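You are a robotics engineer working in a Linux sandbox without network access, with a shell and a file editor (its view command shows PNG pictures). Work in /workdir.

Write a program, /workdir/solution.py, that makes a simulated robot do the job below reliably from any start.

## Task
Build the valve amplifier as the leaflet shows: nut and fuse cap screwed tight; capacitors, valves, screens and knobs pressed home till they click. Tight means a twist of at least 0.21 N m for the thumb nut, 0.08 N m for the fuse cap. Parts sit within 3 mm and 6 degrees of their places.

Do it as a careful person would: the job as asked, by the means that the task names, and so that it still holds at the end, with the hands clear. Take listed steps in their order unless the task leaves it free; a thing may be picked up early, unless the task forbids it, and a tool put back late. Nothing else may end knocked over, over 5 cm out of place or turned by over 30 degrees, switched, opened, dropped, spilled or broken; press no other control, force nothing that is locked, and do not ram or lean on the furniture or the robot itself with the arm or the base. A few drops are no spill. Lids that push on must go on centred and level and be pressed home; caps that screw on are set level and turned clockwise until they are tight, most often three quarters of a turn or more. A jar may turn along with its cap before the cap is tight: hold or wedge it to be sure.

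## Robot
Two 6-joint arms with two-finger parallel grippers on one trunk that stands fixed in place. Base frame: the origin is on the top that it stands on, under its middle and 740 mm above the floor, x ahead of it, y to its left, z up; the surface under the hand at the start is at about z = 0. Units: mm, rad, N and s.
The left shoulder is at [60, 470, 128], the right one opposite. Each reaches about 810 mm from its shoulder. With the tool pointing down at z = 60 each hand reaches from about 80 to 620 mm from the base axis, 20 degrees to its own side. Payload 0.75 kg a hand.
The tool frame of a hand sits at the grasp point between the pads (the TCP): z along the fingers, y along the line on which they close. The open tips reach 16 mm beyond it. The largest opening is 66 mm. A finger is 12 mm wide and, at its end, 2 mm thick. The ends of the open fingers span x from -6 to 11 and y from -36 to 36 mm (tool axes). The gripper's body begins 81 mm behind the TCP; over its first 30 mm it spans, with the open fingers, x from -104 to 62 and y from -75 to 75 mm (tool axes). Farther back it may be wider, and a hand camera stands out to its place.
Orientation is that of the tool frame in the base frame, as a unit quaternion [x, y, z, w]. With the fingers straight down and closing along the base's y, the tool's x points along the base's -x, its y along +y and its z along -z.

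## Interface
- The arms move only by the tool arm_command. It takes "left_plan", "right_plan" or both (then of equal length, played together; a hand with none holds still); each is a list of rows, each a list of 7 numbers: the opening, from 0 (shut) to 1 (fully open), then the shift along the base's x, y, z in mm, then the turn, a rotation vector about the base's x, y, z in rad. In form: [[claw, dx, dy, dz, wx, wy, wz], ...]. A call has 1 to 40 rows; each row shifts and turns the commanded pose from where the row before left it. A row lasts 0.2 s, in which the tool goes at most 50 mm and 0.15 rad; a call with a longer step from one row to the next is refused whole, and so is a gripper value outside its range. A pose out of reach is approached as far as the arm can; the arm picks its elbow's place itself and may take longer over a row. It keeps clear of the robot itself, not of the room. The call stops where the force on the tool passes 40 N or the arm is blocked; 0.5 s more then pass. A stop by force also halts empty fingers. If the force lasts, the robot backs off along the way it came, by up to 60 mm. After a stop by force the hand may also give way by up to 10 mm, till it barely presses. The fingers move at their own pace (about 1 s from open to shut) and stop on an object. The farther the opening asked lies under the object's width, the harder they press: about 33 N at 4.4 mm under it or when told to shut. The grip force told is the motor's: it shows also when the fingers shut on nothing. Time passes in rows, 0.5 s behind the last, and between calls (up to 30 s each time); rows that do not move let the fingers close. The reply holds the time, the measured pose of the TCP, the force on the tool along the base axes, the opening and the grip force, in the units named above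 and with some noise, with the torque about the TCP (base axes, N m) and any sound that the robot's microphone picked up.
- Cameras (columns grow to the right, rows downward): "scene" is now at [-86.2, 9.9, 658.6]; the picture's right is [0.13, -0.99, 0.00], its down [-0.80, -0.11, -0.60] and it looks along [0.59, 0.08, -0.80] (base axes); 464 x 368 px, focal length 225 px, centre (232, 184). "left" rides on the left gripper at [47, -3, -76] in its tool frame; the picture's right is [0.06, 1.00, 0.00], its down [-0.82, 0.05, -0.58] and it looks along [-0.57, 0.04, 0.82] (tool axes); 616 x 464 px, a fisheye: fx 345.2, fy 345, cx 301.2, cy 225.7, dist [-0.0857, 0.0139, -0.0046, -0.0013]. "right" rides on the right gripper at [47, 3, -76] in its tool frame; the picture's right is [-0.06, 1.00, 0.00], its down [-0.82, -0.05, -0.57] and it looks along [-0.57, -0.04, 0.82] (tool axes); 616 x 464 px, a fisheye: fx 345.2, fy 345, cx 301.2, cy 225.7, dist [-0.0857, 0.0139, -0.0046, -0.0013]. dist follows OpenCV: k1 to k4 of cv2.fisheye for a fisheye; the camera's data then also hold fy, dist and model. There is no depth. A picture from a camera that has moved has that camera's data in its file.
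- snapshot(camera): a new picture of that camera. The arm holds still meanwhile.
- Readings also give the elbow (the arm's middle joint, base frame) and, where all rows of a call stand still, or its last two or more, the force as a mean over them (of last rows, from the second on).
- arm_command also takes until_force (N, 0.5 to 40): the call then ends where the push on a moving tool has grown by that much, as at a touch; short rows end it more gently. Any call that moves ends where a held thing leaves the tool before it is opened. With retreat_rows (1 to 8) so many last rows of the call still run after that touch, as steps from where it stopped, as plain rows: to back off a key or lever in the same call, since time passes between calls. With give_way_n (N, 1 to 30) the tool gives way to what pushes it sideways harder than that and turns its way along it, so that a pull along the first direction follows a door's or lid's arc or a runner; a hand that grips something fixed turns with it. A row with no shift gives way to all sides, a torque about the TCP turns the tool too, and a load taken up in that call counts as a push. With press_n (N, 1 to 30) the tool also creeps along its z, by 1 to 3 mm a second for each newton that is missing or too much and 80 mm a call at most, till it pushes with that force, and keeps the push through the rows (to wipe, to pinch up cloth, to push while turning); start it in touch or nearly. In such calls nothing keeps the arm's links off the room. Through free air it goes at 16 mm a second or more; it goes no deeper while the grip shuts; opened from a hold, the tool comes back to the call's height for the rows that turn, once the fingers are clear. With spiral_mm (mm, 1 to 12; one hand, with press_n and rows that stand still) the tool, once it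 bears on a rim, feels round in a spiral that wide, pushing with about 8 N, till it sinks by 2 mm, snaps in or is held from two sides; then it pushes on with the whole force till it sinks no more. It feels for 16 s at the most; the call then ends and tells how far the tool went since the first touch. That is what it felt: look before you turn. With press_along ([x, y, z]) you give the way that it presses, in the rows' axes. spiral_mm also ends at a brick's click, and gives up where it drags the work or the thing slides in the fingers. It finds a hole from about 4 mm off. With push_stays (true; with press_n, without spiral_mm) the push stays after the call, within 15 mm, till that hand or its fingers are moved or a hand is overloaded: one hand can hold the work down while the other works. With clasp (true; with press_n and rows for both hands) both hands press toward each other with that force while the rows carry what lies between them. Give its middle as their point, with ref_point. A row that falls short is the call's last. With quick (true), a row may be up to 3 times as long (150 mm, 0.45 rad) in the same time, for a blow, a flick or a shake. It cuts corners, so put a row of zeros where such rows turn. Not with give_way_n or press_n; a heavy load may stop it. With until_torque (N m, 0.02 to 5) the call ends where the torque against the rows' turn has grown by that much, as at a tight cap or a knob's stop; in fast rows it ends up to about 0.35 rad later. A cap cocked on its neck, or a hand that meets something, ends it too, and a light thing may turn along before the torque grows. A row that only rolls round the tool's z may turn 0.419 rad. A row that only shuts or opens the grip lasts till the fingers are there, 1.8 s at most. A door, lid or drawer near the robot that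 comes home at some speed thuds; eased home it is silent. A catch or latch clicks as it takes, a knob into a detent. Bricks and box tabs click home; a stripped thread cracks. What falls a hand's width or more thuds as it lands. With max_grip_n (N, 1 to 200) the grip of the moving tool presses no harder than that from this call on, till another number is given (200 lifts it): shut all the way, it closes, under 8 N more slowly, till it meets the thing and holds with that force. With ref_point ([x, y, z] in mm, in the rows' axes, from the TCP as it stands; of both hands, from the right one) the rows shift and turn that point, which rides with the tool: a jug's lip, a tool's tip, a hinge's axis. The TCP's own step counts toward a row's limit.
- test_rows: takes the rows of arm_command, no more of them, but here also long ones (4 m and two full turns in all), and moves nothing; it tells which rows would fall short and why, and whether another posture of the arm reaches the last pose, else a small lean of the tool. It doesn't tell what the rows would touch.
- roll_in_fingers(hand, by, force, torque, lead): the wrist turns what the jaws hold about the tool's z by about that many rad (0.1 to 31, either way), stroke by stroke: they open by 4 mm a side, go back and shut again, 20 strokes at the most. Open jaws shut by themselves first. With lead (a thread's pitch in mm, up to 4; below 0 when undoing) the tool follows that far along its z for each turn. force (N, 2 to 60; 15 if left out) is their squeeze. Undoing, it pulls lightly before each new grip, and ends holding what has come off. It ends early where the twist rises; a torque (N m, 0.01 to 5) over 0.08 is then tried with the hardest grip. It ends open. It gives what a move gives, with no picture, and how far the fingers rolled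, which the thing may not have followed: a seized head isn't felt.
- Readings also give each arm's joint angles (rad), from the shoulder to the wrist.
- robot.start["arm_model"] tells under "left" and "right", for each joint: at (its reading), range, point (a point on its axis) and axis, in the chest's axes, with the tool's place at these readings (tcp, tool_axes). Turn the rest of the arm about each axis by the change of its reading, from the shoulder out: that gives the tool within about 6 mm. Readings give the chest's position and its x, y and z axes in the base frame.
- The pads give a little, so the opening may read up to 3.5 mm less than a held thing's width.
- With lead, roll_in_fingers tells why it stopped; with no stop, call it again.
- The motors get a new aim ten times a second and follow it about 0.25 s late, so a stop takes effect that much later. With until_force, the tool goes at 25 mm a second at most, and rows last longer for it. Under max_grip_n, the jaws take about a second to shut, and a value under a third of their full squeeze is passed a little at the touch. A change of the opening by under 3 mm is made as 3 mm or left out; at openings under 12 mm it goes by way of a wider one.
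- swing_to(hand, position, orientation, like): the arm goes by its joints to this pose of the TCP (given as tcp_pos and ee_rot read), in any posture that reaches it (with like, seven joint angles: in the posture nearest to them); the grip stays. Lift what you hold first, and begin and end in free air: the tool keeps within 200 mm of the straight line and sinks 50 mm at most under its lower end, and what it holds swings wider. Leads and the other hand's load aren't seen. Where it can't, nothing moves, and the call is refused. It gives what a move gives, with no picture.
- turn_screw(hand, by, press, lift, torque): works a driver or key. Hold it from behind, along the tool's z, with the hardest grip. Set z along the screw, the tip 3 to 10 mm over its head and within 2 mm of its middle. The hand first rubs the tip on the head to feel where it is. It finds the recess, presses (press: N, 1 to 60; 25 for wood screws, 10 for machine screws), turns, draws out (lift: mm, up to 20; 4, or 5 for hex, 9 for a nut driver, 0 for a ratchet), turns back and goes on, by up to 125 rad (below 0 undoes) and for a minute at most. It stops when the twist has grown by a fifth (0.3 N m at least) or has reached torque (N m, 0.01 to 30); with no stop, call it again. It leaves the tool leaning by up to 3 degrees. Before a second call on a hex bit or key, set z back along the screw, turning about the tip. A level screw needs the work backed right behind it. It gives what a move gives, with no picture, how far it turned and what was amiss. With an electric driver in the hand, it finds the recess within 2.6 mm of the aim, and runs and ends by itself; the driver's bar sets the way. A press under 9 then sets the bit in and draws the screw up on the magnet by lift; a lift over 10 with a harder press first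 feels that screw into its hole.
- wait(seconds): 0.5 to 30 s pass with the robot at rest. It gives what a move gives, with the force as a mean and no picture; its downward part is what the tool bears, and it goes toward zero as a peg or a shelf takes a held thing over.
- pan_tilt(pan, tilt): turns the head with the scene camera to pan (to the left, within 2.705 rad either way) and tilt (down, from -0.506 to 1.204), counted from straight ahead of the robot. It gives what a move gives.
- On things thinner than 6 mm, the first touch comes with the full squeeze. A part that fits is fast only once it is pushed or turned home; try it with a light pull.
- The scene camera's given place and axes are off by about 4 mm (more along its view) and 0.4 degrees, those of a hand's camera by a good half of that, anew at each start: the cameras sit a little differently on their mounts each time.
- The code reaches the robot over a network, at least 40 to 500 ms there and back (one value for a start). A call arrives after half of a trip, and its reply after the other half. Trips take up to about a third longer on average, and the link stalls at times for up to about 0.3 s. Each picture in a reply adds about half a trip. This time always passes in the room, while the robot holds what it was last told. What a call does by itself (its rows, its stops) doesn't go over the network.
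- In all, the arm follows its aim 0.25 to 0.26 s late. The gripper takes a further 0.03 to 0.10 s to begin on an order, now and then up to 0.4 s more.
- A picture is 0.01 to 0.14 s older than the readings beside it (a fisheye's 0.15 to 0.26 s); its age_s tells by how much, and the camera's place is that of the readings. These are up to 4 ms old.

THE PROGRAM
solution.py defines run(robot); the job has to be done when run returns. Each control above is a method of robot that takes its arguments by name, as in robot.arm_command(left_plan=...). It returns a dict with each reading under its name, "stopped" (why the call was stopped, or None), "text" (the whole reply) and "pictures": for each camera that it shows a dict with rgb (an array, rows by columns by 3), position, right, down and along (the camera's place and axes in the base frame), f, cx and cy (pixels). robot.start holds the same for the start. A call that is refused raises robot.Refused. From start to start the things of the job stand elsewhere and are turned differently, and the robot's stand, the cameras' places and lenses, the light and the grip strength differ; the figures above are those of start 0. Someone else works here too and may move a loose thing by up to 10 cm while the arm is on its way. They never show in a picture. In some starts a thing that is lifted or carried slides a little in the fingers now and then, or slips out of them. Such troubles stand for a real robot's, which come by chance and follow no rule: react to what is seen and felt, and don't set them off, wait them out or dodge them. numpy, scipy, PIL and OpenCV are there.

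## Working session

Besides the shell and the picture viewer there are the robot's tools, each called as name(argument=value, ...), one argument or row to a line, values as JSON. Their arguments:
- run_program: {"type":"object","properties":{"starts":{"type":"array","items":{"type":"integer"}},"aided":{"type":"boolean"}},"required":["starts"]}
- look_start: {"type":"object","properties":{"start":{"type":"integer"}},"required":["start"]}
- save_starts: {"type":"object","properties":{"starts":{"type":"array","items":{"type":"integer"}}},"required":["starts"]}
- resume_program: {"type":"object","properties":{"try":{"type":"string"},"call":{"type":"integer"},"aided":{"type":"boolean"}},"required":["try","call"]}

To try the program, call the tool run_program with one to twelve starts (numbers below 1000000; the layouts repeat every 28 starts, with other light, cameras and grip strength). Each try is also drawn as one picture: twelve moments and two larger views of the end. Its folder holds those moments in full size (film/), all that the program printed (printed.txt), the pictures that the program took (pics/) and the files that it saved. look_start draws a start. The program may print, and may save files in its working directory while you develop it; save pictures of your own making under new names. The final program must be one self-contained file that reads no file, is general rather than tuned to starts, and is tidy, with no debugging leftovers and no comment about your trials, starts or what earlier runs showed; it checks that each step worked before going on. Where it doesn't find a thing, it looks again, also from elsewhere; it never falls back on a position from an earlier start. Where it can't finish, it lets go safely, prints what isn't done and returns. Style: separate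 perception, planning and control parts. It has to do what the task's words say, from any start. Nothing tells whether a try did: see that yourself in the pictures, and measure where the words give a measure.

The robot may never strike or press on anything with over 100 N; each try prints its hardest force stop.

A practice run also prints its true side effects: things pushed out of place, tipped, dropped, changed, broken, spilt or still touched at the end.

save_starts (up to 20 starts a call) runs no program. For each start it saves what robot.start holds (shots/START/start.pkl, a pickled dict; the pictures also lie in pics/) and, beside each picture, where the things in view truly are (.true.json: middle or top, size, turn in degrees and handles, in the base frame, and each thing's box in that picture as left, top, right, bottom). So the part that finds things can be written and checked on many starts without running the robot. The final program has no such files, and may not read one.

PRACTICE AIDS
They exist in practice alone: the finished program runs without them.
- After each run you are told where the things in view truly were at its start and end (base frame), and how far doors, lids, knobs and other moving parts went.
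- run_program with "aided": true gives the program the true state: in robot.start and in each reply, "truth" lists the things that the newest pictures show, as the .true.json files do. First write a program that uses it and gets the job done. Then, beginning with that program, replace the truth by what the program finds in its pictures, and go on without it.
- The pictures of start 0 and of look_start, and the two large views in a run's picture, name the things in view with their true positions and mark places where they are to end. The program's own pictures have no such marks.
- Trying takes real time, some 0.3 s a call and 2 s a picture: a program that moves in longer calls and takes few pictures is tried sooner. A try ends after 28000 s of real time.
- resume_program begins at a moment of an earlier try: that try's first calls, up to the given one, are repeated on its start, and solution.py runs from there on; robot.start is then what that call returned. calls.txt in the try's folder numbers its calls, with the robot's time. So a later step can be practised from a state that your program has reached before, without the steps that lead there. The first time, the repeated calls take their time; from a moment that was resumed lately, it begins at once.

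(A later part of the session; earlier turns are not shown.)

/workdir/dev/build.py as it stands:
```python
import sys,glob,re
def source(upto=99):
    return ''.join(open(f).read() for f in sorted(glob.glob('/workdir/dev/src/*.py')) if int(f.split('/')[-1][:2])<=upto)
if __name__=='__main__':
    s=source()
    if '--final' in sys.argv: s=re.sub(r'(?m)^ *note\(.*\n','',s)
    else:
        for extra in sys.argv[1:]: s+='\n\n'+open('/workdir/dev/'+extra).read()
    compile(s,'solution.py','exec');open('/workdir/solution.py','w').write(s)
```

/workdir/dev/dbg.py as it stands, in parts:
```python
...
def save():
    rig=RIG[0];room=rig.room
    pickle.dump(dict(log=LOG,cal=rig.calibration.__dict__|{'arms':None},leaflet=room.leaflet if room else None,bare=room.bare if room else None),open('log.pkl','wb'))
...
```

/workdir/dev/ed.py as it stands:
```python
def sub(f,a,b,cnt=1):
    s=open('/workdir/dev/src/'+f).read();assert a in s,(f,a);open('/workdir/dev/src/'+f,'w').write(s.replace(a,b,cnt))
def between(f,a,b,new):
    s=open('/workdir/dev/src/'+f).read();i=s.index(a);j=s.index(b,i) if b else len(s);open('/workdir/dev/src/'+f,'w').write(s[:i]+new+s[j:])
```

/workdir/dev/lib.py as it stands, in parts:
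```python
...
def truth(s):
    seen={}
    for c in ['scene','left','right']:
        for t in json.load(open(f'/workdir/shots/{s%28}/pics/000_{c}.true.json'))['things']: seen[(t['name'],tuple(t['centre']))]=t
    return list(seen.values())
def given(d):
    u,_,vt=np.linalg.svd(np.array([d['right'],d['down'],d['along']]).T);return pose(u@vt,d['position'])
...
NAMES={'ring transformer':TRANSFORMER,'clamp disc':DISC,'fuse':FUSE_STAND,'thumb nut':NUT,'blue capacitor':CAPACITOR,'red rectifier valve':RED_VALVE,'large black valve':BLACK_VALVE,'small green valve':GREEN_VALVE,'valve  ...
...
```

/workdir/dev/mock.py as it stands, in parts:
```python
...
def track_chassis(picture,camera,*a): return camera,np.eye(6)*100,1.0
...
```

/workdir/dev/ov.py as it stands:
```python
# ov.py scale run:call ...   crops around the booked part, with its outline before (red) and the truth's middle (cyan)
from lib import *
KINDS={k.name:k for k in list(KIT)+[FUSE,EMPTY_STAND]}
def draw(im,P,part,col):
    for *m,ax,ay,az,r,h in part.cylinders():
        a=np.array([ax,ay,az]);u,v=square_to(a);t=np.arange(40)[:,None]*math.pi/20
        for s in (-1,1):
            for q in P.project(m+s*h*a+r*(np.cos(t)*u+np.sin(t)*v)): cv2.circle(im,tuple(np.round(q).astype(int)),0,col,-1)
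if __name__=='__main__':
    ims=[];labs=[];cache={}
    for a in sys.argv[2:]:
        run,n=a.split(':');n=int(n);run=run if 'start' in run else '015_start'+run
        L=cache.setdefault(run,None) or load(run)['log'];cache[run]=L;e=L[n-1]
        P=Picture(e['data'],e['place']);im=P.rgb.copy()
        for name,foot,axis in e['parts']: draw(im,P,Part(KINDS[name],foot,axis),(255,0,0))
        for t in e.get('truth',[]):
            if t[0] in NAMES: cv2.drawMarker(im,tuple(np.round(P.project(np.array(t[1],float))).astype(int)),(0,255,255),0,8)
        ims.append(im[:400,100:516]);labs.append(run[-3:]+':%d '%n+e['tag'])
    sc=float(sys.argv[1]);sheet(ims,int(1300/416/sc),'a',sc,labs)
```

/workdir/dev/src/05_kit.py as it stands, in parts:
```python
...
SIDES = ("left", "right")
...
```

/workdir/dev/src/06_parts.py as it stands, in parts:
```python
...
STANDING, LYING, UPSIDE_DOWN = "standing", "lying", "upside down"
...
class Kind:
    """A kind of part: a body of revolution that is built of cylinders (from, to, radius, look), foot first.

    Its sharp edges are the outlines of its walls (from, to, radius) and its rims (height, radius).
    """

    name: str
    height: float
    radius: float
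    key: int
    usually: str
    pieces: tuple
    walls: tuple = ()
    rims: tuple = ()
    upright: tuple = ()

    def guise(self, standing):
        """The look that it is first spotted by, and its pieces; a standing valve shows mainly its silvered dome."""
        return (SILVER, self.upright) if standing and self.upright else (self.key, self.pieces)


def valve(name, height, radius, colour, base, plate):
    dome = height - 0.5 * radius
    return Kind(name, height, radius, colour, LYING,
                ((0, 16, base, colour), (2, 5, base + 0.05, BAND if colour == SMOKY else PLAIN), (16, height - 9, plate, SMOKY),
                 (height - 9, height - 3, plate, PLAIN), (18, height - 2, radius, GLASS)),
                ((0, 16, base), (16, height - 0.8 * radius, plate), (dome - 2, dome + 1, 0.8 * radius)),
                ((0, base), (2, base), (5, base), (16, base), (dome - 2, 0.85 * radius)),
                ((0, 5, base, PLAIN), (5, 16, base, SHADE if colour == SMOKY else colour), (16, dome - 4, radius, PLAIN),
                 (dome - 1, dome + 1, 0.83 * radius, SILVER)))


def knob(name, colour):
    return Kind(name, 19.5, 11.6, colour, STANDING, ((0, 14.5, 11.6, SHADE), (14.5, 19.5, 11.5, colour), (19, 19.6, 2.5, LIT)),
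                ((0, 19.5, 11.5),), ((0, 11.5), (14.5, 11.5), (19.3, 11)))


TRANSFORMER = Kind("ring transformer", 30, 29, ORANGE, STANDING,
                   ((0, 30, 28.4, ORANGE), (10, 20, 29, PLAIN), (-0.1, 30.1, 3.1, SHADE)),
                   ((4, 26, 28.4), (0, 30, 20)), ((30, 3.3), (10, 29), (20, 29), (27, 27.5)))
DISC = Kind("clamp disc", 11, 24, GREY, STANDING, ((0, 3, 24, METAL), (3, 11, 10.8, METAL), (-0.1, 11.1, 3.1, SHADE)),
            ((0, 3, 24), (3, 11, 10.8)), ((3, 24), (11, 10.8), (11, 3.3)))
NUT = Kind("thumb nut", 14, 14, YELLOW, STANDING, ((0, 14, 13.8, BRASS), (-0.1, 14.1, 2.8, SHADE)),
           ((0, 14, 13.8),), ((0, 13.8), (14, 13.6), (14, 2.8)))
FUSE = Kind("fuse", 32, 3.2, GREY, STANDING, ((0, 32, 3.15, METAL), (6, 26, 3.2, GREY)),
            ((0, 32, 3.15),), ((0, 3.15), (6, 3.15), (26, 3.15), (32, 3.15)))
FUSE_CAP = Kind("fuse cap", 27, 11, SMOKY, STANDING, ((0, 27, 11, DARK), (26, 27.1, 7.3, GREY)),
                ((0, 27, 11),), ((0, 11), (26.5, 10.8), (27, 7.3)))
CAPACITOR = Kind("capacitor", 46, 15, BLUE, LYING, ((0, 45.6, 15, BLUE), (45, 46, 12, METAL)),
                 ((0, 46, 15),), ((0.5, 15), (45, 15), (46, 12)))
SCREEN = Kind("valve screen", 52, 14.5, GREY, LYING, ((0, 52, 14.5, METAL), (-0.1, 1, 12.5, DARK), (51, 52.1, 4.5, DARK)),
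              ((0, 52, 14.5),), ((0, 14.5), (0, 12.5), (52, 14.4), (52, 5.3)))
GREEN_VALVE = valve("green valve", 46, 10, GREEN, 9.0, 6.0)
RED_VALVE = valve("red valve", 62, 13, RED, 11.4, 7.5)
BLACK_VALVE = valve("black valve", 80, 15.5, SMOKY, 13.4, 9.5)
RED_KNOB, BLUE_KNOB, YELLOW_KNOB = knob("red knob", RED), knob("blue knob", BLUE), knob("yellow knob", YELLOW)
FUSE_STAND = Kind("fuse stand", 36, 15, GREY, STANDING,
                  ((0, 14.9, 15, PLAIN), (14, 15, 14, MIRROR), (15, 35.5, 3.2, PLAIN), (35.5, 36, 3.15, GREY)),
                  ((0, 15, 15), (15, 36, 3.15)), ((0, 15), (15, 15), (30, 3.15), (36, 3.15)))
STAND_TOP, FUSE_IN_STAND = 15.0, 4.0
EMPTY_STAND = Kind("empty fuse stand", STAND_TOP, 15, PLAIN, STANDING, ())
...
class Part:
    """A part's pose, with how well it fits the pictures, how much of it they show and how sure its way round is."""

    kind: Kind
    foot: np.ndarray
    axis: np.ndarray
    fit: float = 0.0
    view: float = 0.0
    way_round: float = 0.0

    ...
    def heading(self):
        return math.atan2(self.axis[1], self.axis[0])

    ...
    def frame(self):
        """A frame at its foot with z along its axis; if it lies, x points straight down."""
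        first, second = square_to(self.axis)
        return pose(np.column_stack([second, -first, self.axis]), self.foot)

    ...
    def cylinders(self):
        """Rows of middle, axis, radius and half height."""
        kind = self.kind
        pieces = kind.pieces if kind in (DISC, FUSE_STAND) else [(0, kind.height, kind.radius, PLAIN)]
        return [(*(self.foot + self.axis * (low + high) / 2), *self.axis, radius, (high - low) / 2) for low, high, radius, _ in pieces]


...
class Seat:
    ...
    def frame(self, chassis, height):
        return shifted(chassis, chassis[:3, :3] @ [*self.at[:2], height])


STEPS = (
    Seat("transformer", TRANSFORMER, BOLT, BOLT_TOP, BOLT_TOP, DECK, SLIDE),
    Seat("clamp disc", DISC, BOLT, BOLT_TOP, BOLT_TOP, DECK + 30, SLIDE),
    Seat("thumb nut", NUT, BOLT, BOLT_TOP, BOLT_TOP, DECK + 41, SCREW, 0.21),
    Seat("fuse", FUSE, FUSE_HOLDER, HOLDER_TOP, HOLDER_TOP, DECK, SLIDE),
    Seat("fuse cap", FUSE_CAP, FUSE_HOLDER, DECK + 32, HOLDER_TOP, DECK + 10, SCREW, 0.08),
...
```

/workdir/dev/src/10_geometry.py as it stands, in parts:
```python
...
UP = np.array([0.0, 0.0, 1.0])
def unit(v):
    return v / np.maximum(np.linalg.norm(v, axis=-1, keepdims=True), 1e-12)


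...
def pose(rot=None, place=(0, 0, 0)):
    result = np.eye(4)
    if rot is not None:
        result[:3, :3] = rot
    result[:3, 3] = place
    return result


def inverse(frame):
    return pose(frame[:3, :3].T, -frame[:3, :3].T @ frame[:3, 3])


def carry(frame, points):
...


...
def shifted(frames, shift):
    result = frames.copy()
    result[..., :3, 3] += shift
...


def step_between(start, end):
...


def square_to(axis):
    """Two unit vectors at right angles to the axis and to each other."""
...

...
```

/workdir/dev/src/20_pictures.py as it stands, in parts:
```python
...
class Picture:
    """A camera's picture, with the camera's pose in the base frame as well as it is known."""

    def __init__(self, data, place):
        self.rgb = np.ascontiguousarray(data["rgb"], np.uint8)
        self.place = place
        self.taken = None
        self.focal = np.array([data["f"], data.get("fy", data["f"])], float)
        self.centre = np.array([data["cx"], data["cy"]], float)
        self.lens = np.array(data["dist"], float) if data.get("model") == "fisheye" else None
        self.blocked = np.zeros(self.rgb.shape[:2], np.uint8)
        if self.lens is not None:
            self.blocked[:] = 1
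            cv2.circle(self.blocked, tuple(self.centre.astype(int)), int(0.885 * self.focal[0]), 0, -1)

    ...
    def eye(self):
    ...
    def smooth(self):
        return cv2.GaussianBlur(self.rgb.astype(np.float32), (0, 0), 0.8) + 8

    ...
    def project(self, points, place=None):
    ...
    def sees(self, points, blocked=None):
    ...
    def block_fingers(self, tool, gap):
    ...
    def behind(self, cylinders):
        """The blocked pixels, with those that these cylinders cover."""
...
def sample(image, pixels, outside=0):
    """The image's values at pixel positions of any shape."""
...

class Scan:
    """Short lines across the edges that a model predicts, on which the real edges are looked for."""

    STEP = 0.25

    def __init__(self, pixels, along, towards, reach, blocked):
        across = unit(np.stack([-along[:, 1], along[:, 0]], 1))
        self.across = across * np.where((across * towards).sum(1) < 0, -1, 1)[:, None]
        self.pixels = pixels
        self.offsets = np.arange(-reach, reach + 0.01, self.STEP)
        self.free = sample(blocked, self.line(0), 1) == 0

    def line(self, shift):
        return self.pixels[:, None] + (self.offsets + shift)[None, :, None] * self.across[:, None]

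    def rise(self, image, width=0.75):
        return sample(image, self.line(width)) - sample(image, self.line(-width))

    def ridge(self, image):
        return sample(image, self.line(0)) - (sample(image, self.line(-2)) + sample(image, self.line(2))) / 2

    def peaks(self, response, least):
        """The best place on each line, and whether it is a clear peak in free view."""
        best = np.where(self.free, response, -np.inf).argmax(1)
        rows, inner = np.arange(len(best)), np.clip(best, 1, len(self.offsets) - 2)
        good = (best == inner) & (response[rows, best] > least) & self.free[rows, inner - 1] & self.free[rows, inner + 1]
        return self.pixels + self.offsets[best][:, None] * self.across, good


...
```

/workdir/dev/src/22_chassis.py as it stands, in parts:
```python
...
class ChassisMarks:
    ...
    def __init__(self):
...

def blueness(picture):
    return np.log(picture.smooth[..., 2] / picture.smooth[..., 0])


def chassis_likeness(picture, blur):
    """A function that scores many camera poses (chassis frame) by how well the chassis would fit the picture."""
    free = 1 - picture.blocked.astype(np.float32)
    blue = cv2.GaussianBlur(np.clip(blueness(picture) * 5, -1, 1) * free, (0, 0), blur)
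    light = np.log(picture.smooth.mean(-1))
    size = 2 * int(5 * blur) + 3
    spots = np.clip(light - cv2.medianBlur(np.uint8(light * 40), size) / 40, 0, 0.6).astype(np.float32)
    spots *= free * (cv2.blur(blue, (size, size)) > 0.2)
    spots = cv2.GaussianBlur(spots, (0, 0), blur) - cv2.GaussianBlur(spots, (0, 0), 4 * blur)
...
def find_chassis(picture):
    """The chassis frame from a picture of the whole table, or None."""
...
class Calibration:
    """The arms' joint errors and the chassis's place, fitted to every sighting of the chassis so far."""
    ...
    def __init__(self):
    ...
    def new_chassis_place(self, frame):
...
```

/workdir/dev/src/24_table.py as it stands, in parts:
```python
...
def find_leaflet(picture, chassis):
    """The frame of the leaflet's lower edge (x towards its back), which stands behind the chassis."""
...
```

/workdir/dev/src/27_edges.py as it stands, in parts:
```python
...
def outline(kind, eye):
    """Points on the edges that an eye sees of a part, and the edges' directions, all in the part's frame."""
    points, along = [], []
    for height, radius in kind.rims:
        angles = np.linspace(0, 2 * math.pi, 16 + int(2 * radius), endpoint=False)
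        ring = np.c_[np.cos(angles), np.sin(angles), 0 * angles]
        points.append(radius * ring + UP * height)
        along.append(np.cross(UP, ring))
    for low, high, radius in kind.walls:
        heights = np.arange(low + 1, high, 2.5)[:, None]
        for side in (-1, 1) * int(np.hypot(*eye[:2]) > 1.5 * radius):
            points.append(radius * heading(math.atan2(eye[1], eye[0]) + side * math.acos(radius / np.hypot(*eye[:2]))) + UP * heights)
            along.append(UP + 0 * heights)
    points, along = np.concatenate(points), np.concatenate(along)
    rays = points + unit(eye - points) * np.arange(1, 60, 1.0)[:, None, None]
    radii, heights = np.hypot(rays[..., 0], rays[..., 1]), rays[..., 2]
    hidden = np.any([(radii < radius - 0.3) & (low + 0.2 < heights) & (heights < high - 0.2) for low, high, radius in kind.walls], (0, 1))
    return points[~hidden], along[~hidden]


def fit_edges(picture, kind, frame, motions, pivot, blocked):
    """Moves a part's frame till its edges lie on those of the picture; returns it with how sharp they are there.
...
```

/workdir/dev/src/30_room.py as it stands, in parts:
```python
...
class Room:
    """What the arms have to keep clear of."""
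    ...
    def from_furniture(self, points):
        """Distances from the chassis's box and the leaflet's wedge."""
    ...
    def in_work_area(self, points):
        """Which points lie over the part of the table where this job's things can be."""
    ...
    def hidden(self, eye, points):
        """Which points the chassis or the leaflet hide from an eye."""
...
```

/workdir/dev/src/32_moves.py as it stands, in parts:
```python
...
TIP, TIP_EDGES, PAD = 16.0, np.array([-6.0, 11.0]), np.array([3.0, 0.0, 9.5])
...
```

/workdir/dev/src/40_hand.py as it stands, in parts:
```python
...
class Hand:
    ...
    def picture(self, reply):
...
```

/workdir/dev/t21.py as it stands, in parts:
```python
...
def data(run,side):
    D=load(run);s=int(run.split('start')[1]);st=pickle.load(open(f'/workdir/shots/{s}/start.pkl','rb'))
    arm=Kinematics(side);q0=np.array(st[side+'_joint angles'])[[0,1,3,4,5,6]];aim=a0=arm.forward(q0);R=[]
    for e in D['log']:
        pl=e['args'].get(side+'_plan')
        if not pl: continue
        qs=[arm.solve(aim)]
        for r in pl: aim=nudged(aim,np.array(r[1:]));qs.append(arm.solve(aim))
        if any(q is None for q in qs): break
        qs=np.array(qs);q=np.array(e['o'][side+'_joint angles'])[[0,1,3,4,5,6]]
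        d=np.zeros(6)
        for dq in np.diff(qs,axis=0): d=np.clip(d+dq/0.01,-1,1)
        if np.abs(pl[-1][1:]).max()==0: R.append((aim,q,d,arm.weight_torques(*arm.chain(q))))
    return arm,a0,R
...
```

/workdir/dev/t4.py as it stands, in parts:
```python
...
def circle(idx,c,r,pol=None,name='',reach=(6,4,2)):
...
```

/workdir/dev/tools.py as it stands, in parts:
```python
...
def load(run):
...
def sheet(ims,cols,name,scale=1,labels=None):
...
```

```bash
cd /workdir/dev; cat > t53.py <<'E'
# colour casts: wood and deck tones in every saved start
from lib import *
import glob
S=sorted(int(d.split('/')[-1]) for d in glob.glob('/workdir/shots/*'))
rows=[]
for s in S:
    st=pickle.load(open(f'/workdir/shots/{s}/start.pkl','rb'));ch=[t for t in truth(s) if 'chassis' in t['name']][0]
    for c in ('scene','left','right'):
        d=st['pictures'][c];P=Picture(d,given(d));L=np.log(P.smooth);rb=L[...,0]-L[...,2];gr=L[...,1]-(L[...,0]+L[...,2])/2
        g=np.stack(np.meshgrid(np.arange(100,420,8.),np.arange(-420,420,8.),[0]),-1).reshape(-1,3)
        cc=np.array(ch['centre'],float);far=np.linalg.norm(g[:,:2]-cc[:2],axis=1)>200;near=np.linalg.norm(g[:,:2]-cc[:2],axis=1)<85
        def med(im,pts):
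            pts=pts[P.sees(pts)] if len(pts) else pts
            return np.median(sample(im,P.project(pts))) if len(pts)>20 else np.nan
        rows.append((s,('scene','left','right').index(c),med(rb,g[far]),med(gr,g[far]),med(L[...,1],g[far]),med(rb,g[near]+UP*40),med(gr,g[near]+UP*40),med(L[...,1],g[near]+UP*40)))
R=np.array(rows);np.save('/tmp/casts.npy',R)
for c in range(3):
    r=R[R[:,1]==c];print(c);print(np.nanpercentile(np.c_[r[:,2:],r[:,2]-r[:,5]],[0,5,50,95,100],axis=0))
r=R[R[:,1]==0];print(r[np.argsort(-r[:,5])[:6]]);print(r[np.argsort(r[:,5])[:3]])
E
OMP_NUM_THREADS=1 python3 t53.py
```

```text
0
[[ 0.47  0.01  4.44 -0.41 -0.06  4.1   0.83]
 [ 0.54  0.04  4.58 -0.33 -0.04  4.22  0.86]
 [ 0.68  0.07  4.75 -0.21 -0.02  4.38  0.89]
 [ 0.77  0.09  4.97 -0.09  0.01  4.63  0.91]
 [ 0.86  0.1   5.03 -0.    0.02  4.75  0.93]]
1
[[ 0.48  0.02  4.63 -0.32 -0.07  4.35  0.74]
 [ 0.52  0.03  4.7  -0.28 -0.04  4.41  0.76]
 [ 0.63  0.06  4.91 -0.18 -0.02  4.61  0.81]
 [ 0.72  0.09  5.07 -0.11  0.01  4.83  0.87]
 [ 1.01  0.09  5.35  0.11  0.02  4.99  0.9 ]]
2
[[ 0.45  0.02  4.51 -0.37 -0.06  4.39  0.71]
 [ 0.48  0.03  4.69 -0.3  -0.04  4.42  0.76]
 [ 0.62  0.06  4.94 -0.19 -0.02  4.65  0.81]
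 [ 0.72  0.08  5.15 -0.09  0.    4.95  0.85]
 [ 1.14  0.09  5.38  0.33  0.02  5.    0.89]]
[[252.     0.     0.86   0.05   4.71  -0.    -0.03   4.34]
 [233.     0.     0.84   0.04   4.65  -0.07  -0.04   4.4 ]
 [211.     0.     0.8    0.08   4.66  -0.08   0.01   4.33]
 [204.     0.     0.85   0.07   4.8   -0.08  -0.01   4.55]
 [203.     0.     0.78   0.07   4.7   -0.09  -0.01   4.39]
 [224.     0.     0.73   0.07   4.84  -0.1   -0.01   4.67]]
[[ 15.     0.     0.47   0.07   4.93  -0.41  -0.     4.46]
 [238.     0.     0.54   0.08   4.66  -0.36   0.     4.28]
 [214.     0.     0.54   0.08   5.03  -0.36  -0.01   4.75]]
```

```bash
cd /workdir/dev; python3 - <<'E'
import numpy as np,cv2
np.set_printoptions(precision=2,suppress=True)
R=np.load('/tmp/casts.npy');print(R[R[:,0]==118]);r=R[R[:,1]>0];print(r[np.argsort(-np.nan_to_num(r[:,2]))[:6]])
from tools import sheet
import glob
fs=sorted(glob.glob('/workdir/runs/015_start118/pics/*.png'));print(fs[3:])
top=r[np.argsort(-np.nan_to_num(r[:,2]))[:3]]
fs=[fs[3],'/workdir/shots/118/pics/000_scene.png','/workdir/shots/252/pics/000_scene.png']+['/workdir/shots/%d/pics/000_%s.png'%(t[0],('scene','left','right')[int(t[1])]) for t in top]
sheet([cv2.resize(cv2.imread(f)[...,::-1],(420,320)) for f in fs],3,'a',1,[f[9:] for f in fs])
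E
```

```text
[[118.     0.     0.75   0.08   4.68  -0.11   0.01   4.45]
 [118.     1.     0.68   0.06   4.73  -0.13   0.     4.58]
 [118.     2.     1.14   0.02   4.67   0.33  -0.06   4.46]]
[[118.     2.     1.14   0.02   4.67   0.33  -0.06   4.46]
 [211.     1.     1.01   0.07   4.85   0.11  -0.01   4.48]
 [204.     2.     0.9    0.06   4.62   0.01  -0.02   4.43]
 [ 22.     2.     0.83   0.05   5.02   0.05  -0.03   4.83]
 [204.     1.     0.76   0.08   4.88  -0.14  -0.     4.59]
 [211.     2.     0.73   0.08   4.96  -0.13   0.     4.63]]
['/workdir/runs/015_start118/pics/004_scene.png']
```

View /workdir/v/a.png

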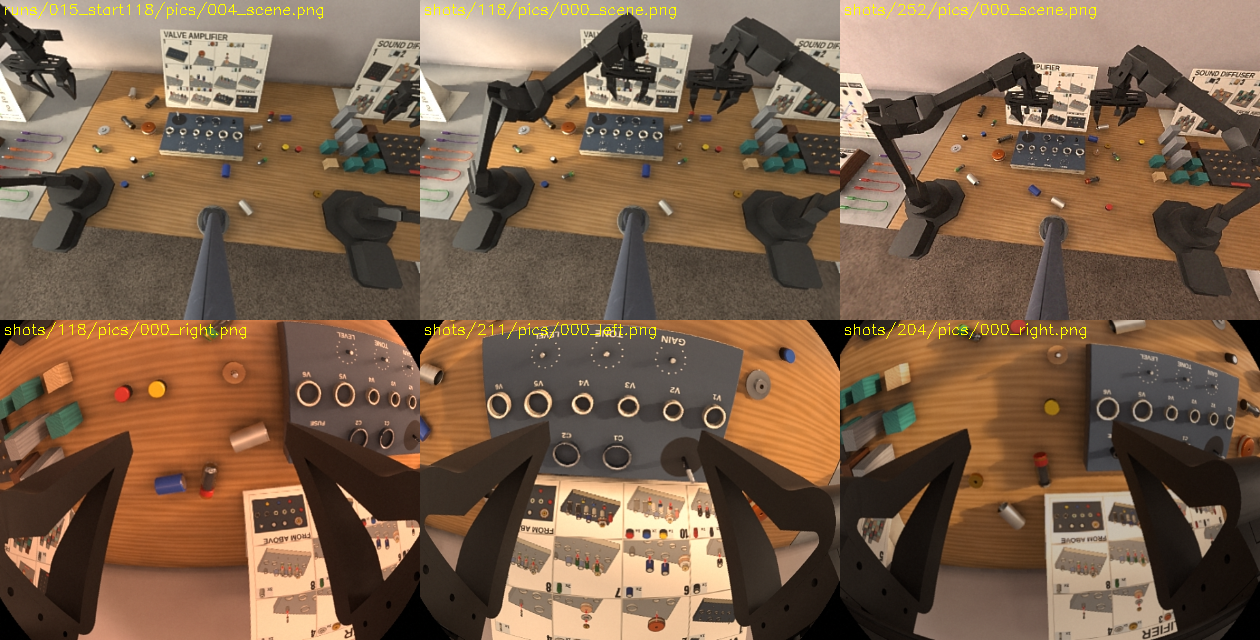

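```bash
cd /workdir/dev; cat > t54.py <<'E'
from lib import *
R=np.load('/tmp/casts.npy');out=[]
def finger_tone(P,tool,gap):
    pts=np.array([[x,s*(gap/2+y),z] for s in(-1,1) for x,y,z in [(a,b,c) for (a,b,c) in np.linspace([5,1,8],[12,10,-18],12)]+list(np.linspace([1,0.5,8],[-12,3,-25],12))])
    v=sample(cv2.blur(P.rgb.astype(np.float32),(5,5)),P.project(carry(tool,pts)));L=np.log(v+8);return np.median(L[:,0]-L[:,2]),np.median(L[:,1]-(L[:,0]+L[:,2])/2),np.median(v[:,1])
C=Calibration()
for r in R[R[:,1]>0]:
    s=int(r[0]);c=('scene','left','right')[int(r[1])];d=pickle.load(open(f'/workdir/shots/{s}/start.pkl','rb'))['pictures'][c]
    P=Picture(d,C.mounts[c]);out.append((s,r[1],r[2],r[3],*finger_tone(P,np.eye(4),66)))
o=np.array(out);o=o[~np.isnan(o).any(1)];print(np.percentile(o[:,2:],[0,5,50,95,100],axis=0));print(np.corrcoef(o[:,2],o[:,4])[0,1],np.polyfit(o[:,4],o[:,2],1),np.percentile(o[:,2]-np.polyval(np.polyfit(o[:,4],o[:,2],1),o[:,4]),[0,5,95,100]));print(o[np.argsort(-o[:,2])[:4]])
for run in ['009_start22','015_start101','015_start104','009_start15']:
    L=load(run)['log']
    for side in SIDES:
        v=[]
        for e in L:
            if e.get('side')==side and e['gap']>40:
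                P=Picture(e['data'],C.mounts[side]);f=finger_tone(P,np.eye(4),e['gap']);l=np.log(P.smooth[::8,::8]);rb=l[...,0]-l[...,2];w=(rb>0.4)&(l[...,1]>3.9)&(P.blocked[::8,::8]==0);v.append((f[0],np.median(rb[w]) if w.sum()>100 else np.nan))
        print(run,side,len(v),np.nanpercentile(v,[0,25,50,75,100],axis=0).T.ravel())
E
OMP_NUM_THREADS=1 python3 t54.py
```

```text
[[ 0.45  0.02  0.02 -0.06 25.12]
 [ 0.5   0.03  0.08 -0.03 32.78]
 [ 0.62  0.06  0.19 -0.01 44.18]
 [ 0.72  0.09  0.33  0.02 62.08]
 [ 1.14  0.09  0.69  0.03 83.21]]
0.7370147388191455 [0.66 0.49] [-0.2  -0.09  0.08  0.23]
[[118.     2.     1.14   0.02   0.69  -0.04  37.93]
 [211.     1.     1.01   0.07   0.44  -0.    40.04]
 [204.     2.     0.9    0.06   0.61  -0.    25.12]
 [ 22.     2.     0.83   0.05   0.48  -0.02  43.13]]
009_start22 left 12 [0.14 0.19 0.22 0.24 0.36 0.6  0.62 0.62 0.64 0.68]
009_start22 right 11 [0.42 0.44 0.47 0.51 0.53 0.75 0.77 0.78 0.81 0.85]
015_start101 left 67 [0.04 0.19 0.21 0.33 0.39 0.51 0.53 0.55 0.55 0.67]
015_start101 right 28 [0.04 0.09 0.21 0.27 0.35 0.49 0.53 0.53 0.56 0.61]
015_start104 left 82 [0.13 0.25 0.31 0.36 0.49 0.58 0.63 0.65 0.67 0.78]
015_start104 right 80 [0.16 0.28 0.36 0.42 0.51 0.6  0.64 0.66 0.68 0.72]
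009_start15 left 11 [0.04 0.1  0.15 0.19 0.35 0.54 0.55 0.56 0.58 0.62]
009_start15 right 11 [0.12 0.14 0.16 0.18 0.2  0.55 0.57 0.6  0.63 0.67]
```

```bash
cd /workdir/dev; python3 - <<'E'
from ed import *
sub('20_pictures.py','''    def __init__(self, data, place):
        self.rgb = np.ascontiguousarray(data["rgb"], np.uint8)
        self.place = place
''','''    def __init__(self, data, place=None, balance=1.0):
        self.rgb = np.ascontiguousarray(data["rgb"], np.uint8)
        if place is None:
            u, _, v = np.linalg.svd(np.column_stack([data["right"], data["down"], data["along"]]))
            place = pose(u @ v, data["position"])
        self.place, self.balance = place, np.float32(balance)
''')
sub('20_pictures.py','cv2.GaussianBlur(self.rgb.astype(np.float32), (0, 0), 0.8) + 8','cv2.GaussianBlur(self.rgb.astype(np.float32) * self.balance, (0, 0), 0.8) + 8')
sub('22_chassis.py','''def blueness(picture):
    return np.log(picture.smooth[..., 2] / picture.smooth[..., 0])


''','')
sub('20_pictures.py','''class Scan:''','''def blueness(picture):
    return np.log(picture.smooth[..., 2] / picture.smooth[..., 0])


def white_balance(picture, points):
    """Colour gains that bring the wood, which shows at most of these points, to its usual tone."""
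    points = points[picture.sees(points)]
    tint = np.percentile(sample(blueness(picture), picture.project(points)), 35) + 0.65 if len(points) > 10 else 0.0
    return np.exp(tint * np.array([0.55, 0, -0.55]))


class Scan:''')
E
cat > t55.py <<'E'
from lib import *
import glob
S=sorted(int(d.split('/')[-1]) for d in glob.glob('/workdir/shots/*'));R=np.load('/tmp/casts.npy')
g=np.stack(np.meshgrid(np.arange(100,420,8.),np.arange(-420,420,8.),[0]),-1).reshape(-1,3);out=[]
for s in S[int(sys.argv[1])::2]:
    st=pickle.load(open(f'/workdir/shots/{s}/start.pkl','rb'));d=st['pictures']['scene']
    tr=[t for t in json.load(open(f'/workdir/shots/{s}/pics/000_scene.true.json'))['things'] if 'chassis' in t['name']][0]
    b=white_balance(Picture(d),g);P=Picture(d,None,b);F=find_chassis(P)
    if F is None: print(s,'NONE');continue
    C=Calibration();C.new_chassis_place(F);room=Room(C,find_leaflet(P,F))
    spots=room.cells[::4,::4].reshape(-1,3)+UP*10;spots=spots[room.in_work_area(spots)&(np.abs(spots[:,0]-350)<320)&(room.from_furniture(spots)>12)]
    row=[s,np.linalg.norm(F[:2,3]-tr['centre'][:2]),(math.degrees(math.atan2(F[1,0],F[0,0]))-tr.get('yaw',tr.get('turn',0))+180)%360-180]
    for k,c in enumerate(SIDES):
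        Q=Picture(st['pictures'][c]);Q.block_fingers(Q.place@inverse(C.mounts[c]),66);pts=spots[~room.hidden(Q.eye,spots)&(room.from_furniture(spots)>25)]
        row+=[Q.sees(pts).sum(),0.65-np.log(white_balance(Q,pts)[0])/0.55-R[(R[:,0]==s)&(R[:,1]==k+1),2][0]]
    out.append(row)
o=np.array(out);print(np.nanpercentile(o[:,1:],[0,5,50,95,100],axis=0));print(o[np.argsort(-o[:,1])[:3]])
E
(OMP_NUM_THREADS=1 python3 t55.py 0 & OMP_NUM_THREADS=1 python3 t55.py 1; wait)
```

```text
[[  0.15  -1.11 183.     0.    42.     0.03]
 [  2.18  -0.74 195.15   0.01 214.9    0.04]
 [  5.61  -0.14 261.5    0.04 339.     0.05]
 [ 11.09   0.29 458.75   0.06 427.1    0.09]
 [ 13.25   0.53 572.     0.07 442.     0.09]]
[[  5.    13.25   0.05 183.     0.06 422.     0.06]
 [214.    13.13   0.53 285.     0.02 359.     0.07]
 [244.    11.24  -0.36 196.     0.04 283.     0.08]]
[[  0.74  -1.06 183.    -0.    43.     0.03]
 [  2.04  -0.68 185.15   0.01 247.2    0.03]
 [  5.04  -0.18 269.5    0.04 335.5    0.06]
 [ 11.67   0.68 397.4    0.07 407.9    0.09]
 [ 13.25   0.78 566.     0.1  435.     0.1 ]]
[[249.    13.25   0.14 398.    -0.    43.     0.1 ]
 [257.    12.18   0.14 185.     0.04 284.     0.09]
 [  6.    11.8   -0.57 186.     0.04 325.     0.08]]
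```

```bash
cd /workdir/dev; sed -i 's/, 35) + 0.65 if/, 35) + 0.67 if/' src/20_pictures.py; cat t51.py; cat t52.py | head -30; python3 - <<'E'
from lib import *
L=load('015_start101')['log']
e=[e for e in L if e['tag'].startswith('track')][8];print(e['tag'],e['truth'][:30])
print([t for t in truth(101) if 'chassis' in t['name']])
E
```

```text
from t50 import *
import dataclasses
names=sys.argv[1:]
data=collections.defaultdict(list)
for run in RUNS15:
    L=load(run)['log']
    for i,e in enumerate(L):
        if e['tag'].startswith('track') or (e['tag'].startswith('put') and 'valve' not in e['state']['kind'] and 'capac' not in e['state']['kind']):
            k=e['state']['kind'];data['red knob' if 'knob' in k else k].append(e)
M=np.array([[1.5,0,0,0,0,0],[0,0.4,0,0,0,0],[0,0,1.5,0,0,0],[0,0,0,0,0.012,0]],float)
ims=[];labs=[]
for name in names or data:
    K=KINDS[name];items=[]
    for e in data[name][:14]:
        P=Picture(e['data'],e['mount']);H=e['state']['held'];items.append((P,H,edge_field(P,0.8).copy()))
    for it in range(2):
        Fs=[fit_edges(P,K,H,M,PAD,P.blocked)[0] for P,H,_ in items]
        top=lambda F:F[:3,3]+F[:3,2]*K.height
        bias=np.median([np.r_[top(F)-top(H),step_between(H,F)[3:]] for F,(P,H,_) in zip(Fs,items)],0)
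        Fs=[nudged(shifted(F,F[:3,2]*K.height),-bias) for F in Fs];Fs=[shifted(F,-F[:3,2]*K.height) for F in Fs]
        def resp(hs,rs,half=None):
            tot=0
            for F,(P,H,E) in zip(Fs,items):
                eye=carry(inverse(F),P.eye);a=math.atan2(eye[1],eye[0])+np.linspace(-1.2,1.2,17)+(math.pi if half else 0)
                ring=np.c_[np.cos(a),np.sin(a),0*a];pts=rs[...,None,None]*ring+hs[...,None,None]*UP
                px=P.project(carry(F,pts));t=unit(P.project(carry(F,pts+0.1*np.cross(UP,ring)))-px)
                tot=tot+((sample(E,px)*np.stack([t[...,0]**2-t[...,1]**2,2*t[...,0]*t[...,1]],-1)).sum(-1)*(sample(P.blocked,px,1)==0)).mean(-1)
            return tot/len(items)
        rims=[]
        for h,r in K.rims:
            top_=h>K.height-0.75*K.radius
            hs,rs=np.meshgrid(h+np.arange(-2,2.01,0.1),r+np.arange(-1.2,1.21,0.1)*top_)
            v=resp(hs,rs)+top_*resp(hs,rs,1)-0.004*((hs-h)**2+(rs-r)**2);j=v.argmax()
            rims.append((round(float(hs.flat[j]),1),round(float(rs.flat[j]),1)))
            if it==1: print('   ',rims[-1],'front %.2f back %.2f'%(resp(hs.flat[j:j+1],rs.flat[j:j+1])[0],resp(hs.flat[j:j+1],rs.flat[j:j+1],1)[0]),end='')
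        K=dataclasses.replace(K,rims=tuple(rims))
    print('\n',name,'bias',bias[[0,2]],bias[4]*57.3)
    rs,hs=np.meshgrid(np.arange(0.5,K.radius+2,0.2),np.arange(K.height+3,-3,-0.2))
    im=np.uint8(np.clip(np.dstack([resp(hs,rs),resp(hs,rs,1),0*hs])*600,0,255));im[::25,:4]=255;im[-4:,22::25]=255
    ims.append(im);labs.append(name[:7])
sheet(ims,len(ims),'a',1.6 if names else 0.75,labs)
from t50 import *
ims=[];labs=[]
for run,names in (('015_start110',('green valve','red valve','black valve')),('015_start116',('green valve','black valve','red knob'))):
    L=load(run)['log']
    for nm in names:
        e=[e for e in L if e['tag'].startswith('track') and e['state']['kind']==nm][0]
        P=Picture(e['data'],e['mount']);H=e['state']['held'];K=KINDS[nm]
        c=P.project(H[:3,3]+H[:3,2]*K.height*0.7);s=2.4 if K.radius<12 else 1.9
        A=np.array([[s,0,150-s*c[0]],[0,s,215-s*c[1]]]);im=cv2.warpAffine(np.uint8(255*(P.rgb/255)**0.7),A,(300,460),flags=cv2.INTER_CUBIC)
        for h,r in K.rims:
            for q in P.project(carry(H,[heading(a)*r+UP*h for a in np.arange(16)*math.pi/8])): cv2.circle(im,tuple(np.round(A@[*q,1]).astype(int)),1,(255,0,255),-1)
        ims.append(im);labs.append(nm)
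sheet(ims,3,'a',1,labs)
track V3 [('amplifier chassis', [395.0, 50.0, 46.0], 0, [0.0, 92.0]), ('ring transformer', [452.0, 160.0, 55.0], 0, [40.0, 70.0]), ('clamp disc', [452.0, 161.0, 75.0], 0, [70.0, 81.0]), ('thumb nut', [451.0, 160.0, 88.0], 0, [81.0, 95.0]), ('blue capacitor', [456.0, 72.0, 63.0], 0, [40.0, 86.0]), ('blue capacitor', [458.0, 7.0, 64.0], 0, [41.0, 87.0]), ('red rectifier valve', [270.0, -331.0, 13.0], 90, [0.0, 26.0]), ('large black valve', [533.0, 313.0, 16.0], 90, [0.0, 31.0]), ('large black valve', [130.0, 327.0, 16.0], 90, [0.0, 31.0]), ('small green valve', [386.0, 130.0, 63.0], 0, [40.0, 86.0]), ('valve screen', [140.0, 42.0, 15.0], 90, [0.0, 29.0]), ('small green valve', [386.0, 79.0, 89.0], 1, [65.0, 112.0]), ('valve screen', [433.0, 330.0, 15.0], 90, [0.0, 29.0]), ('small green valve', [553.0, 443.0, 10.0], 88, [-1.0, 20.0]), ('valve screen', [294.0, -261.0, 15.0], 90, [0.0, 29.0]), ('red knob', [206.0, 27.0, 10.0], 0, [0.0, 19.0])]
[{'name': 'amplifier chassis', 'centre': [389.0, 43.0, 46.0], 'size': [320.0, 200.0, 92.0], 'yaw': -91.0, 'tilt': 0, 'foot_top_z': [0.0, 92.0], 'box': [349, 20, 615, 224]}]
```

```bash
cd /workdir/dev; python3 - <<'E'
from ed import *
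sub('06_parts.py','''    Its sharp edges are the outlines of its walls (from, to, radius) and its rims (height, radius).
''','''    Its sharp edges are the outlines of its walls (from, to, radius), of its rims (height, radius) and of a valve's dome.
''')
between('06_parts.py','def valve(','STAND_TOP, FUSE_IN_STAND','''def valve(name, height, radius, colour, base, plate):
    dome = height - 0.5 * radius
    return Kind(name, height, radius, colour, LYING,
                ((0, 16, base, colour), (2, 5, base + 0.05, BAND if colour == SMOKY else PLAIN), (16, height - 9, plate, SMOKY),
                 (height - 9, height - 3, plate, PLAIN), (18, height - 2, radius, GLASS)),
                ((0, 16, base), (16, height - radius, radius)), ((0, base), (16, radius)),
                ((0, 5, base, PLAIN), (5, 16, base, SHADE if colour == SMOKY else colour), (16, dome - 4, radius, PLAIN),
                 (dome - 1, dome + 1, 0.83 * radius, SILVER)))


def knob(name, colour):
    return Kind(name, 19.5, 11.6, colour, STANDING, ((0, 14.5, 11.6, SHADE), (14.5, 19.5, 11.5, colour), (19, 19.6, 2.5, LIT)),
                ((0, 19.5, 11.5),), ((0, 11.5), (16.5, 11.5), (19.5, 11)))


TRANSFORMER = Kind("ring transformer", 30, 29, ORANGE, STANDING,
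                   ((0, 30, 28.4, ORANGE), (10, 20, 29, PLAIN), (-0.1, 30.1, 3.1, SHADE)),
                   ((4, 26, 28.4), (0, 30, 20)), ((29.5, 3.4), (11.2, 29), (19.5, 28.5), (28.5, 27.5)))
DISC = Kind("clamp disc", 11, 24, GREY, STANDING, ((0, 3, 24, METAL), (3, 11, 10.8, METAL), (-0.1, 11.1, 3.1, SHADE)),
            ((0, 3, 24), (3, 11, 10.6)), ((3, 23.9), (11.5, 10.6), (11, 3.4)))
NUT = Kind("thumb nut", 14, 14, YELLOW, STANDING, ((0, 14, 13.8, BRASS), (-0.1, 14.1, 2.8, SHADE)),
           ((0, 14, 13.8),), ((14, 13.4), (13.7, 3.4)))
FUSE = Kind("fuse", 32, 3.2, GREY, STANDING, ((0, 32, 3.15, METAL), (6, 26, 3.2, GREY)),
            ((0, 32, 3.15),), ((1, 3.15), (7, 3.15), (26.5, 3.15), (31.7, 3.15)))
FUSE_CAP = Kind("fuse cap", 27, 11, SMOKY, STANDING, ((0, 27, 11, DARK), (26, 27.1, 7.3, GREY)),
                ((0, 27, 11),), ((1.5, 11), (27, 10.3), (27, 7.1)))
CAPACITOR = Kind("capacitor", 46, 15, BLUE, LYING, ((0, 45.6, 15, BLUE), (45, 46, 12, METAL)),
                 ((0, 46, 15),), ((0.5, 15), (46, 14), (46.3, 11.7)))
SCREEN = Kind("valve screen", 52, 14.5, GREY, LYING, ((0, 52, 14.5, METAL), (-0.1, 1, 12.5, DARK), (51, 52.1, 4.5, DARK)),
              ((0, 52, 14.5),), ((1, 14.5), (0, 12.5), (52, 14.5), (52, 5.4)))
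GREEN_VALVE = valve("green valve", 46, 10, GREEN, 9.0, 6.0)
RED_VALVE = valve("red valve", 62, 13, RED, 11.4, 7.5)
BLACK_VALVE = valve("black valve", 80, 15.5, SMOKY, 13.4, 9.5)
RED_KNOB, BLUE_KNOB, YELLOW_KNOB = knob("red knob", RED), knob("blue knob", BLUE), knob("yellow knob", YELLOW)
FUSE_STAND = Kind("fuse stand", 36, 15, GREY, STANDING,
                  ((0, 14.9, 15, PLAIN), (14, 15, 14, MIRROR), (15, 35.5, 3.2, PLAIN), (35.5, 36, 3.15, GREY)),
                  ((0, 15, 15), (15, 36, 3.15)), ((0, 15), (15, 15), (30, 3.15), (36, 3.15)))
''')
sub('27_edges.py','''    points, along = np.concatenate(points), np.concatenate(along)
''','''    if kind.upright:
        centre = UP * (kind.height - kind.radius)
        sight, share = unit(eye - centre), kind.radius / np.linalg.norm(eye - centre)
        ring = np.array([heading(angle) for angle in np.arange(48) * math.pi / 24]) @ [*square_to(sight), sight]
        dome = kind.radius * (share * sight + math.sqrt(1 - share ** 2) * ring)
        points.append(centre + dome[dome[:, 2] > 0])
        along.append(np.cross(sight, ring)[dome[:, 2] > 0])
    points, along = np.concatenate(points), np.concatenate(along)
''')
E
cat > t56.py <<'E'
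# cache of hover pictures with true part poses in the tool frame
from ov import *
RUNS15=['015_start%d'%s for s in (101,102,104,105,108,110,116)]
items=[]
for run in RUNS15:
    L=load(run)['log']
    for i,e in enumerate(L):
        if not e['tag'].startswith('track'): continue
        step=e['tag'][6:];seat=[s for s in STEPS if s.name==step][0];K=seat.kind;H=e['state']['held']
        P=Picture(e['data'],e['place']);T=e['tool'][e['side']];P.block_fingers(T,e['gap']);ch=e['chassis']
        F=T@H;held=Part(K,F[:3,3],F[:3,2]);seated=[Part(s.kind,s.frame(ch,s.home)[:3,3],UP) for s in STEPS if s.name in e['filled']]
        bl=P.behind([r for p in [held]+seated+[Part(KINDS[n],f,a) for n,f,a in e['parts']] for r in p.cylinders()])
        cam,_,share=track_chassis(P,inverse(ch)@P.place,bl,['BOLT']*bool(e['filled']),(8,5,3,2),np.array([2.0]*3+[0.008]*3))
        if share<0.6: continue
        near=lambda e,p:min(((np.linalg.norm(np.array(t[1])-p),t) for t in e['truth'] if t[0] in NAMES),key=lambda x:x[0])
        d,t=near(e,held.middle)
        later=[x for x in L[i:] if x['tag']=='after '+step or x['tag']=='stroke '+step]
        if d>8 or not later: continue
        d2,t2=near(later[0],seat.frame(ch,seat.home+K.height/2)[:3,3])
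        if d2>14: continue
        off=(np.array(t[1])-t2[1])@ch[:3,:3];mid=np.array([seat.at[0]+off[0],seat.at[1]+off[1],t[1][2]])
        tool=cam@inverse(e['mount'])
        items.append(dict(run=run,i=i+1,data=dict(e['data'],rgb=P.rgb),mount=e['mount'],kind=K.name,H=H,mid=carry(inverse(tool),mid),tilt=t[2],tool=tool,gap=e['gap']))
pickle.dump(items,open('/tmp/hover.pkl','wb'));print(len(items))
E
cat > t57.py <<'E'
from ov import *
import collections,dataclasses
ITEMS=pickle.load(open('/tmp/hover.pkl','rb'))
M=np.array([[2.5,0,0,0,0,0],[0,0.4,0,0,0,0],[0,0,3,0,0,0],[0,0,0,0,0.025,0]],float)
def group(n): return 'knob' if 'knob' in n else n
def evaluate(names=None,change=None,shake=0):
    res=collections.defaultdict(list);rng=np.random.default_rng(1)
    for it in ITEMS:
        if names and group(it['kind']) not in names: continue
        K=KINDS[it['kind']];K=change(K) if change else K;P=Picture(it['data'],it['mount']);H=shifted(it['H'],rng.normal(size=3)*[shake,0,shake])
        F,sh=fit_edges(P,K,H,M,PAD,P.blocked);mid=lambda F:F[:3,3]+F[:3,2]*K.height/2
        tilt=math.degrees(math.acos(min(1,(it['tool']@F)[2,2])))
        res[group(K.name)].append((sh,*(mid(it['H'])-it['mid']),*(mid(F)-it['mid']),step_between(H,F)[4]*57.3,tilt-it['tilt']));it['F']=F
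    for k,v in res.items():
        a=np.array(v);print(k.ljust(16),len(v),'sharp %.2f %.2f'%tuple(np.percentile(a[:,0],[0,50])),'before',a[:,1:4].mean(0).round(1),a[:,1:4].std(0).round(1),'after',a[:,4:7].mean(0).round(1),a[:,4:7].std(0).round(1),'pitch %.1f %.1f'%(a[:,7].mean(),a[:,7].std()))
if __name__=='__main__': evaluate()
E
export OMP_NUM_THREADS=1; python3 t56.py; python3 t57.py
```

```text
Traceback (most recent call last):
  File "/workdir/dev/t56.py", line 16, in <module>
    d,t=near(e,held.middle)
        ~~~~^^^^^^^^^^^^^^^
  File "/workdir/dev/t56.py", line 15, in <lambda>
    near=lambda e,p:min(((np.linalg.norm(np.array(t[1])-p),t) for t in e['truth'] if t[0] in NAMES),key=lambda x:x[0])
                    ~~~^^^^^^^^^^^^^^^^^^^^^^^^^^^^^^^^^^^^^^^^^^^^^^^^^^^^^^^^^^^^^^^^^^^^^^^^^^^^^^^^^^^^^^^^^^^^^^^
ValueError: min() iterable argument is empty
Traceback (most recent call last):
  File "/workdir/dev/t57.py", line 3, in <module>
    ITEMS=pickle.load(open('/tmp/hover.pkl','rb'))
                      ~~~~^^^^^^^^^^^^^^^^^^^^^^^
FileNotFoundError: [Errno 2] No such file or directory: '/tmp/hover.pkl'
```

```bash
cd /workdir/dev; export OMP_NUM_THREADS=1; sed -i "s/key=lambda x:x\[0\])/key=lambda x:x[0],default=(99,None))/" t56.py; python3 t56.py; python3 t57.py
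```

```text
89
ring transformer 7 sharp 0.91 0.96 before [ 0.8 -0.4 -0.3] [0.6 0.2 2.2] after [ 0.7 -0.4 -0.6] [0.7 0.2 0.2] pitch -0.1 0.3
clamp disc       7 sharp 0.63 0.65 before [ 0.   0.2 -0. ] [0.6 0.2 1.1] after [-0.1  0.3 -0.8] [0.4 0.3 0.3] pitch 0.2 0.3
thumb nut        7 sharp 0.78 0.85 before [-0.4 -0.2 -0.7] [0.9 0.3 0.9] after [-1.  -0.1  0.8] [0.7 0.4 0.7] pitch -0.5 1.0
fuse             6 sharp 0.62 0.77 before [ 0.5  0.1 -0.4] [0.3 0.5 1.3] after [1.3 0.3 1.7] [2.9 0.6 7. ] pitch -2.0 2.8
capacitor        11 sharp 0.90 0.95 before [-1.4 -0.3 -0.3] [3.7 0.7 2.5] after [-1.3 -0.3  0. ] [3.6 0.7 1.5] pitch -0.1 0.1
green valve      16 sharp 0.49 0.64 before [-0.7 -0.2 -0.4] [0.5 0.5 1. ] after [ 3.9 -0.4 -0.1] [4.3 0.9 3.7] pitch 1.3 1.6
valve screen     18 sharp 0.75 0.87 before [ 0.2  0.1 -0.5] [0.8 0.6 0.8] after [-0.1  0.1 -0.6] [0.6 0.6 0.4] pitch -0.2 0.3
red valve        3 sharp 0.62 0.62 before [ 1.  -1.   0.1] [0.6 1.1 0.8] after [ 2.  -1.   4.5] [3.7 1.3 4. ] pitch -0.1 3.4
black valve      10 sharp 0.50 0.70 before [ 0.9  0.5 -1.2] [0.4 0.4 0.9] after [ 0.2  0.4 -0.4] [3.3 0.6 1.5] pitch 1.1 2.2
knob             4 sharp 0.85 0.87 before [-0.1 -0.  -0.5] [0.2 0.3 1.4] after [-0.6 -0.   1.4] [0.8 0.1 1.8] pitch -4.7 0.5
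```

```bash
cd /workdir/dev; export OMP_NUM_THREADS=1; cat > t58.py <<'E'
from t57 import *
def zoom(it,K,F,s):
    P=Picture(it['data'],it['mount']);c=P.project(F[:3,3]+F[:3,2]*K.height*0.72)
    A=np.array([[s,0,105-s*c[0]],[0,s,200-s*c[1]]]);im=cv2.warpAffine(np.uint8(255*(P.rgb/255)**0.7),A,(210,420),flags=cv2.INTER_CUBIC);raw=im.copy()
    for q in P.project(carry(F,outline(K,carry(inverse(F),P.eye))[0])): cv2.circle(im,tuple(np.round(A@[*q,1]).astype(int)),1,(255,0,255),-1)
    return raw,im
if __name__=='__main__':
  ims=[]
  for a in sys.argv[1:]:
    nm,k=a.split(':');it=[i for i in ITEMS if nm in i['kind']][int(k)];K=KINDS[it['kind']];H=it['H'];F=shifted(H,(it['mid']-H[:3,3]-H[:3,2]*K.height/2)*0.7)
    ims+=zoom(it,K,F,2.2 if K.radius<12 else 1.5)
  sheet(ims,6,'a',1)
E
python3 t58.py green:0 green:7 green:13 red\ v:1 black:2 knob:1
```

```text
(no output)
```

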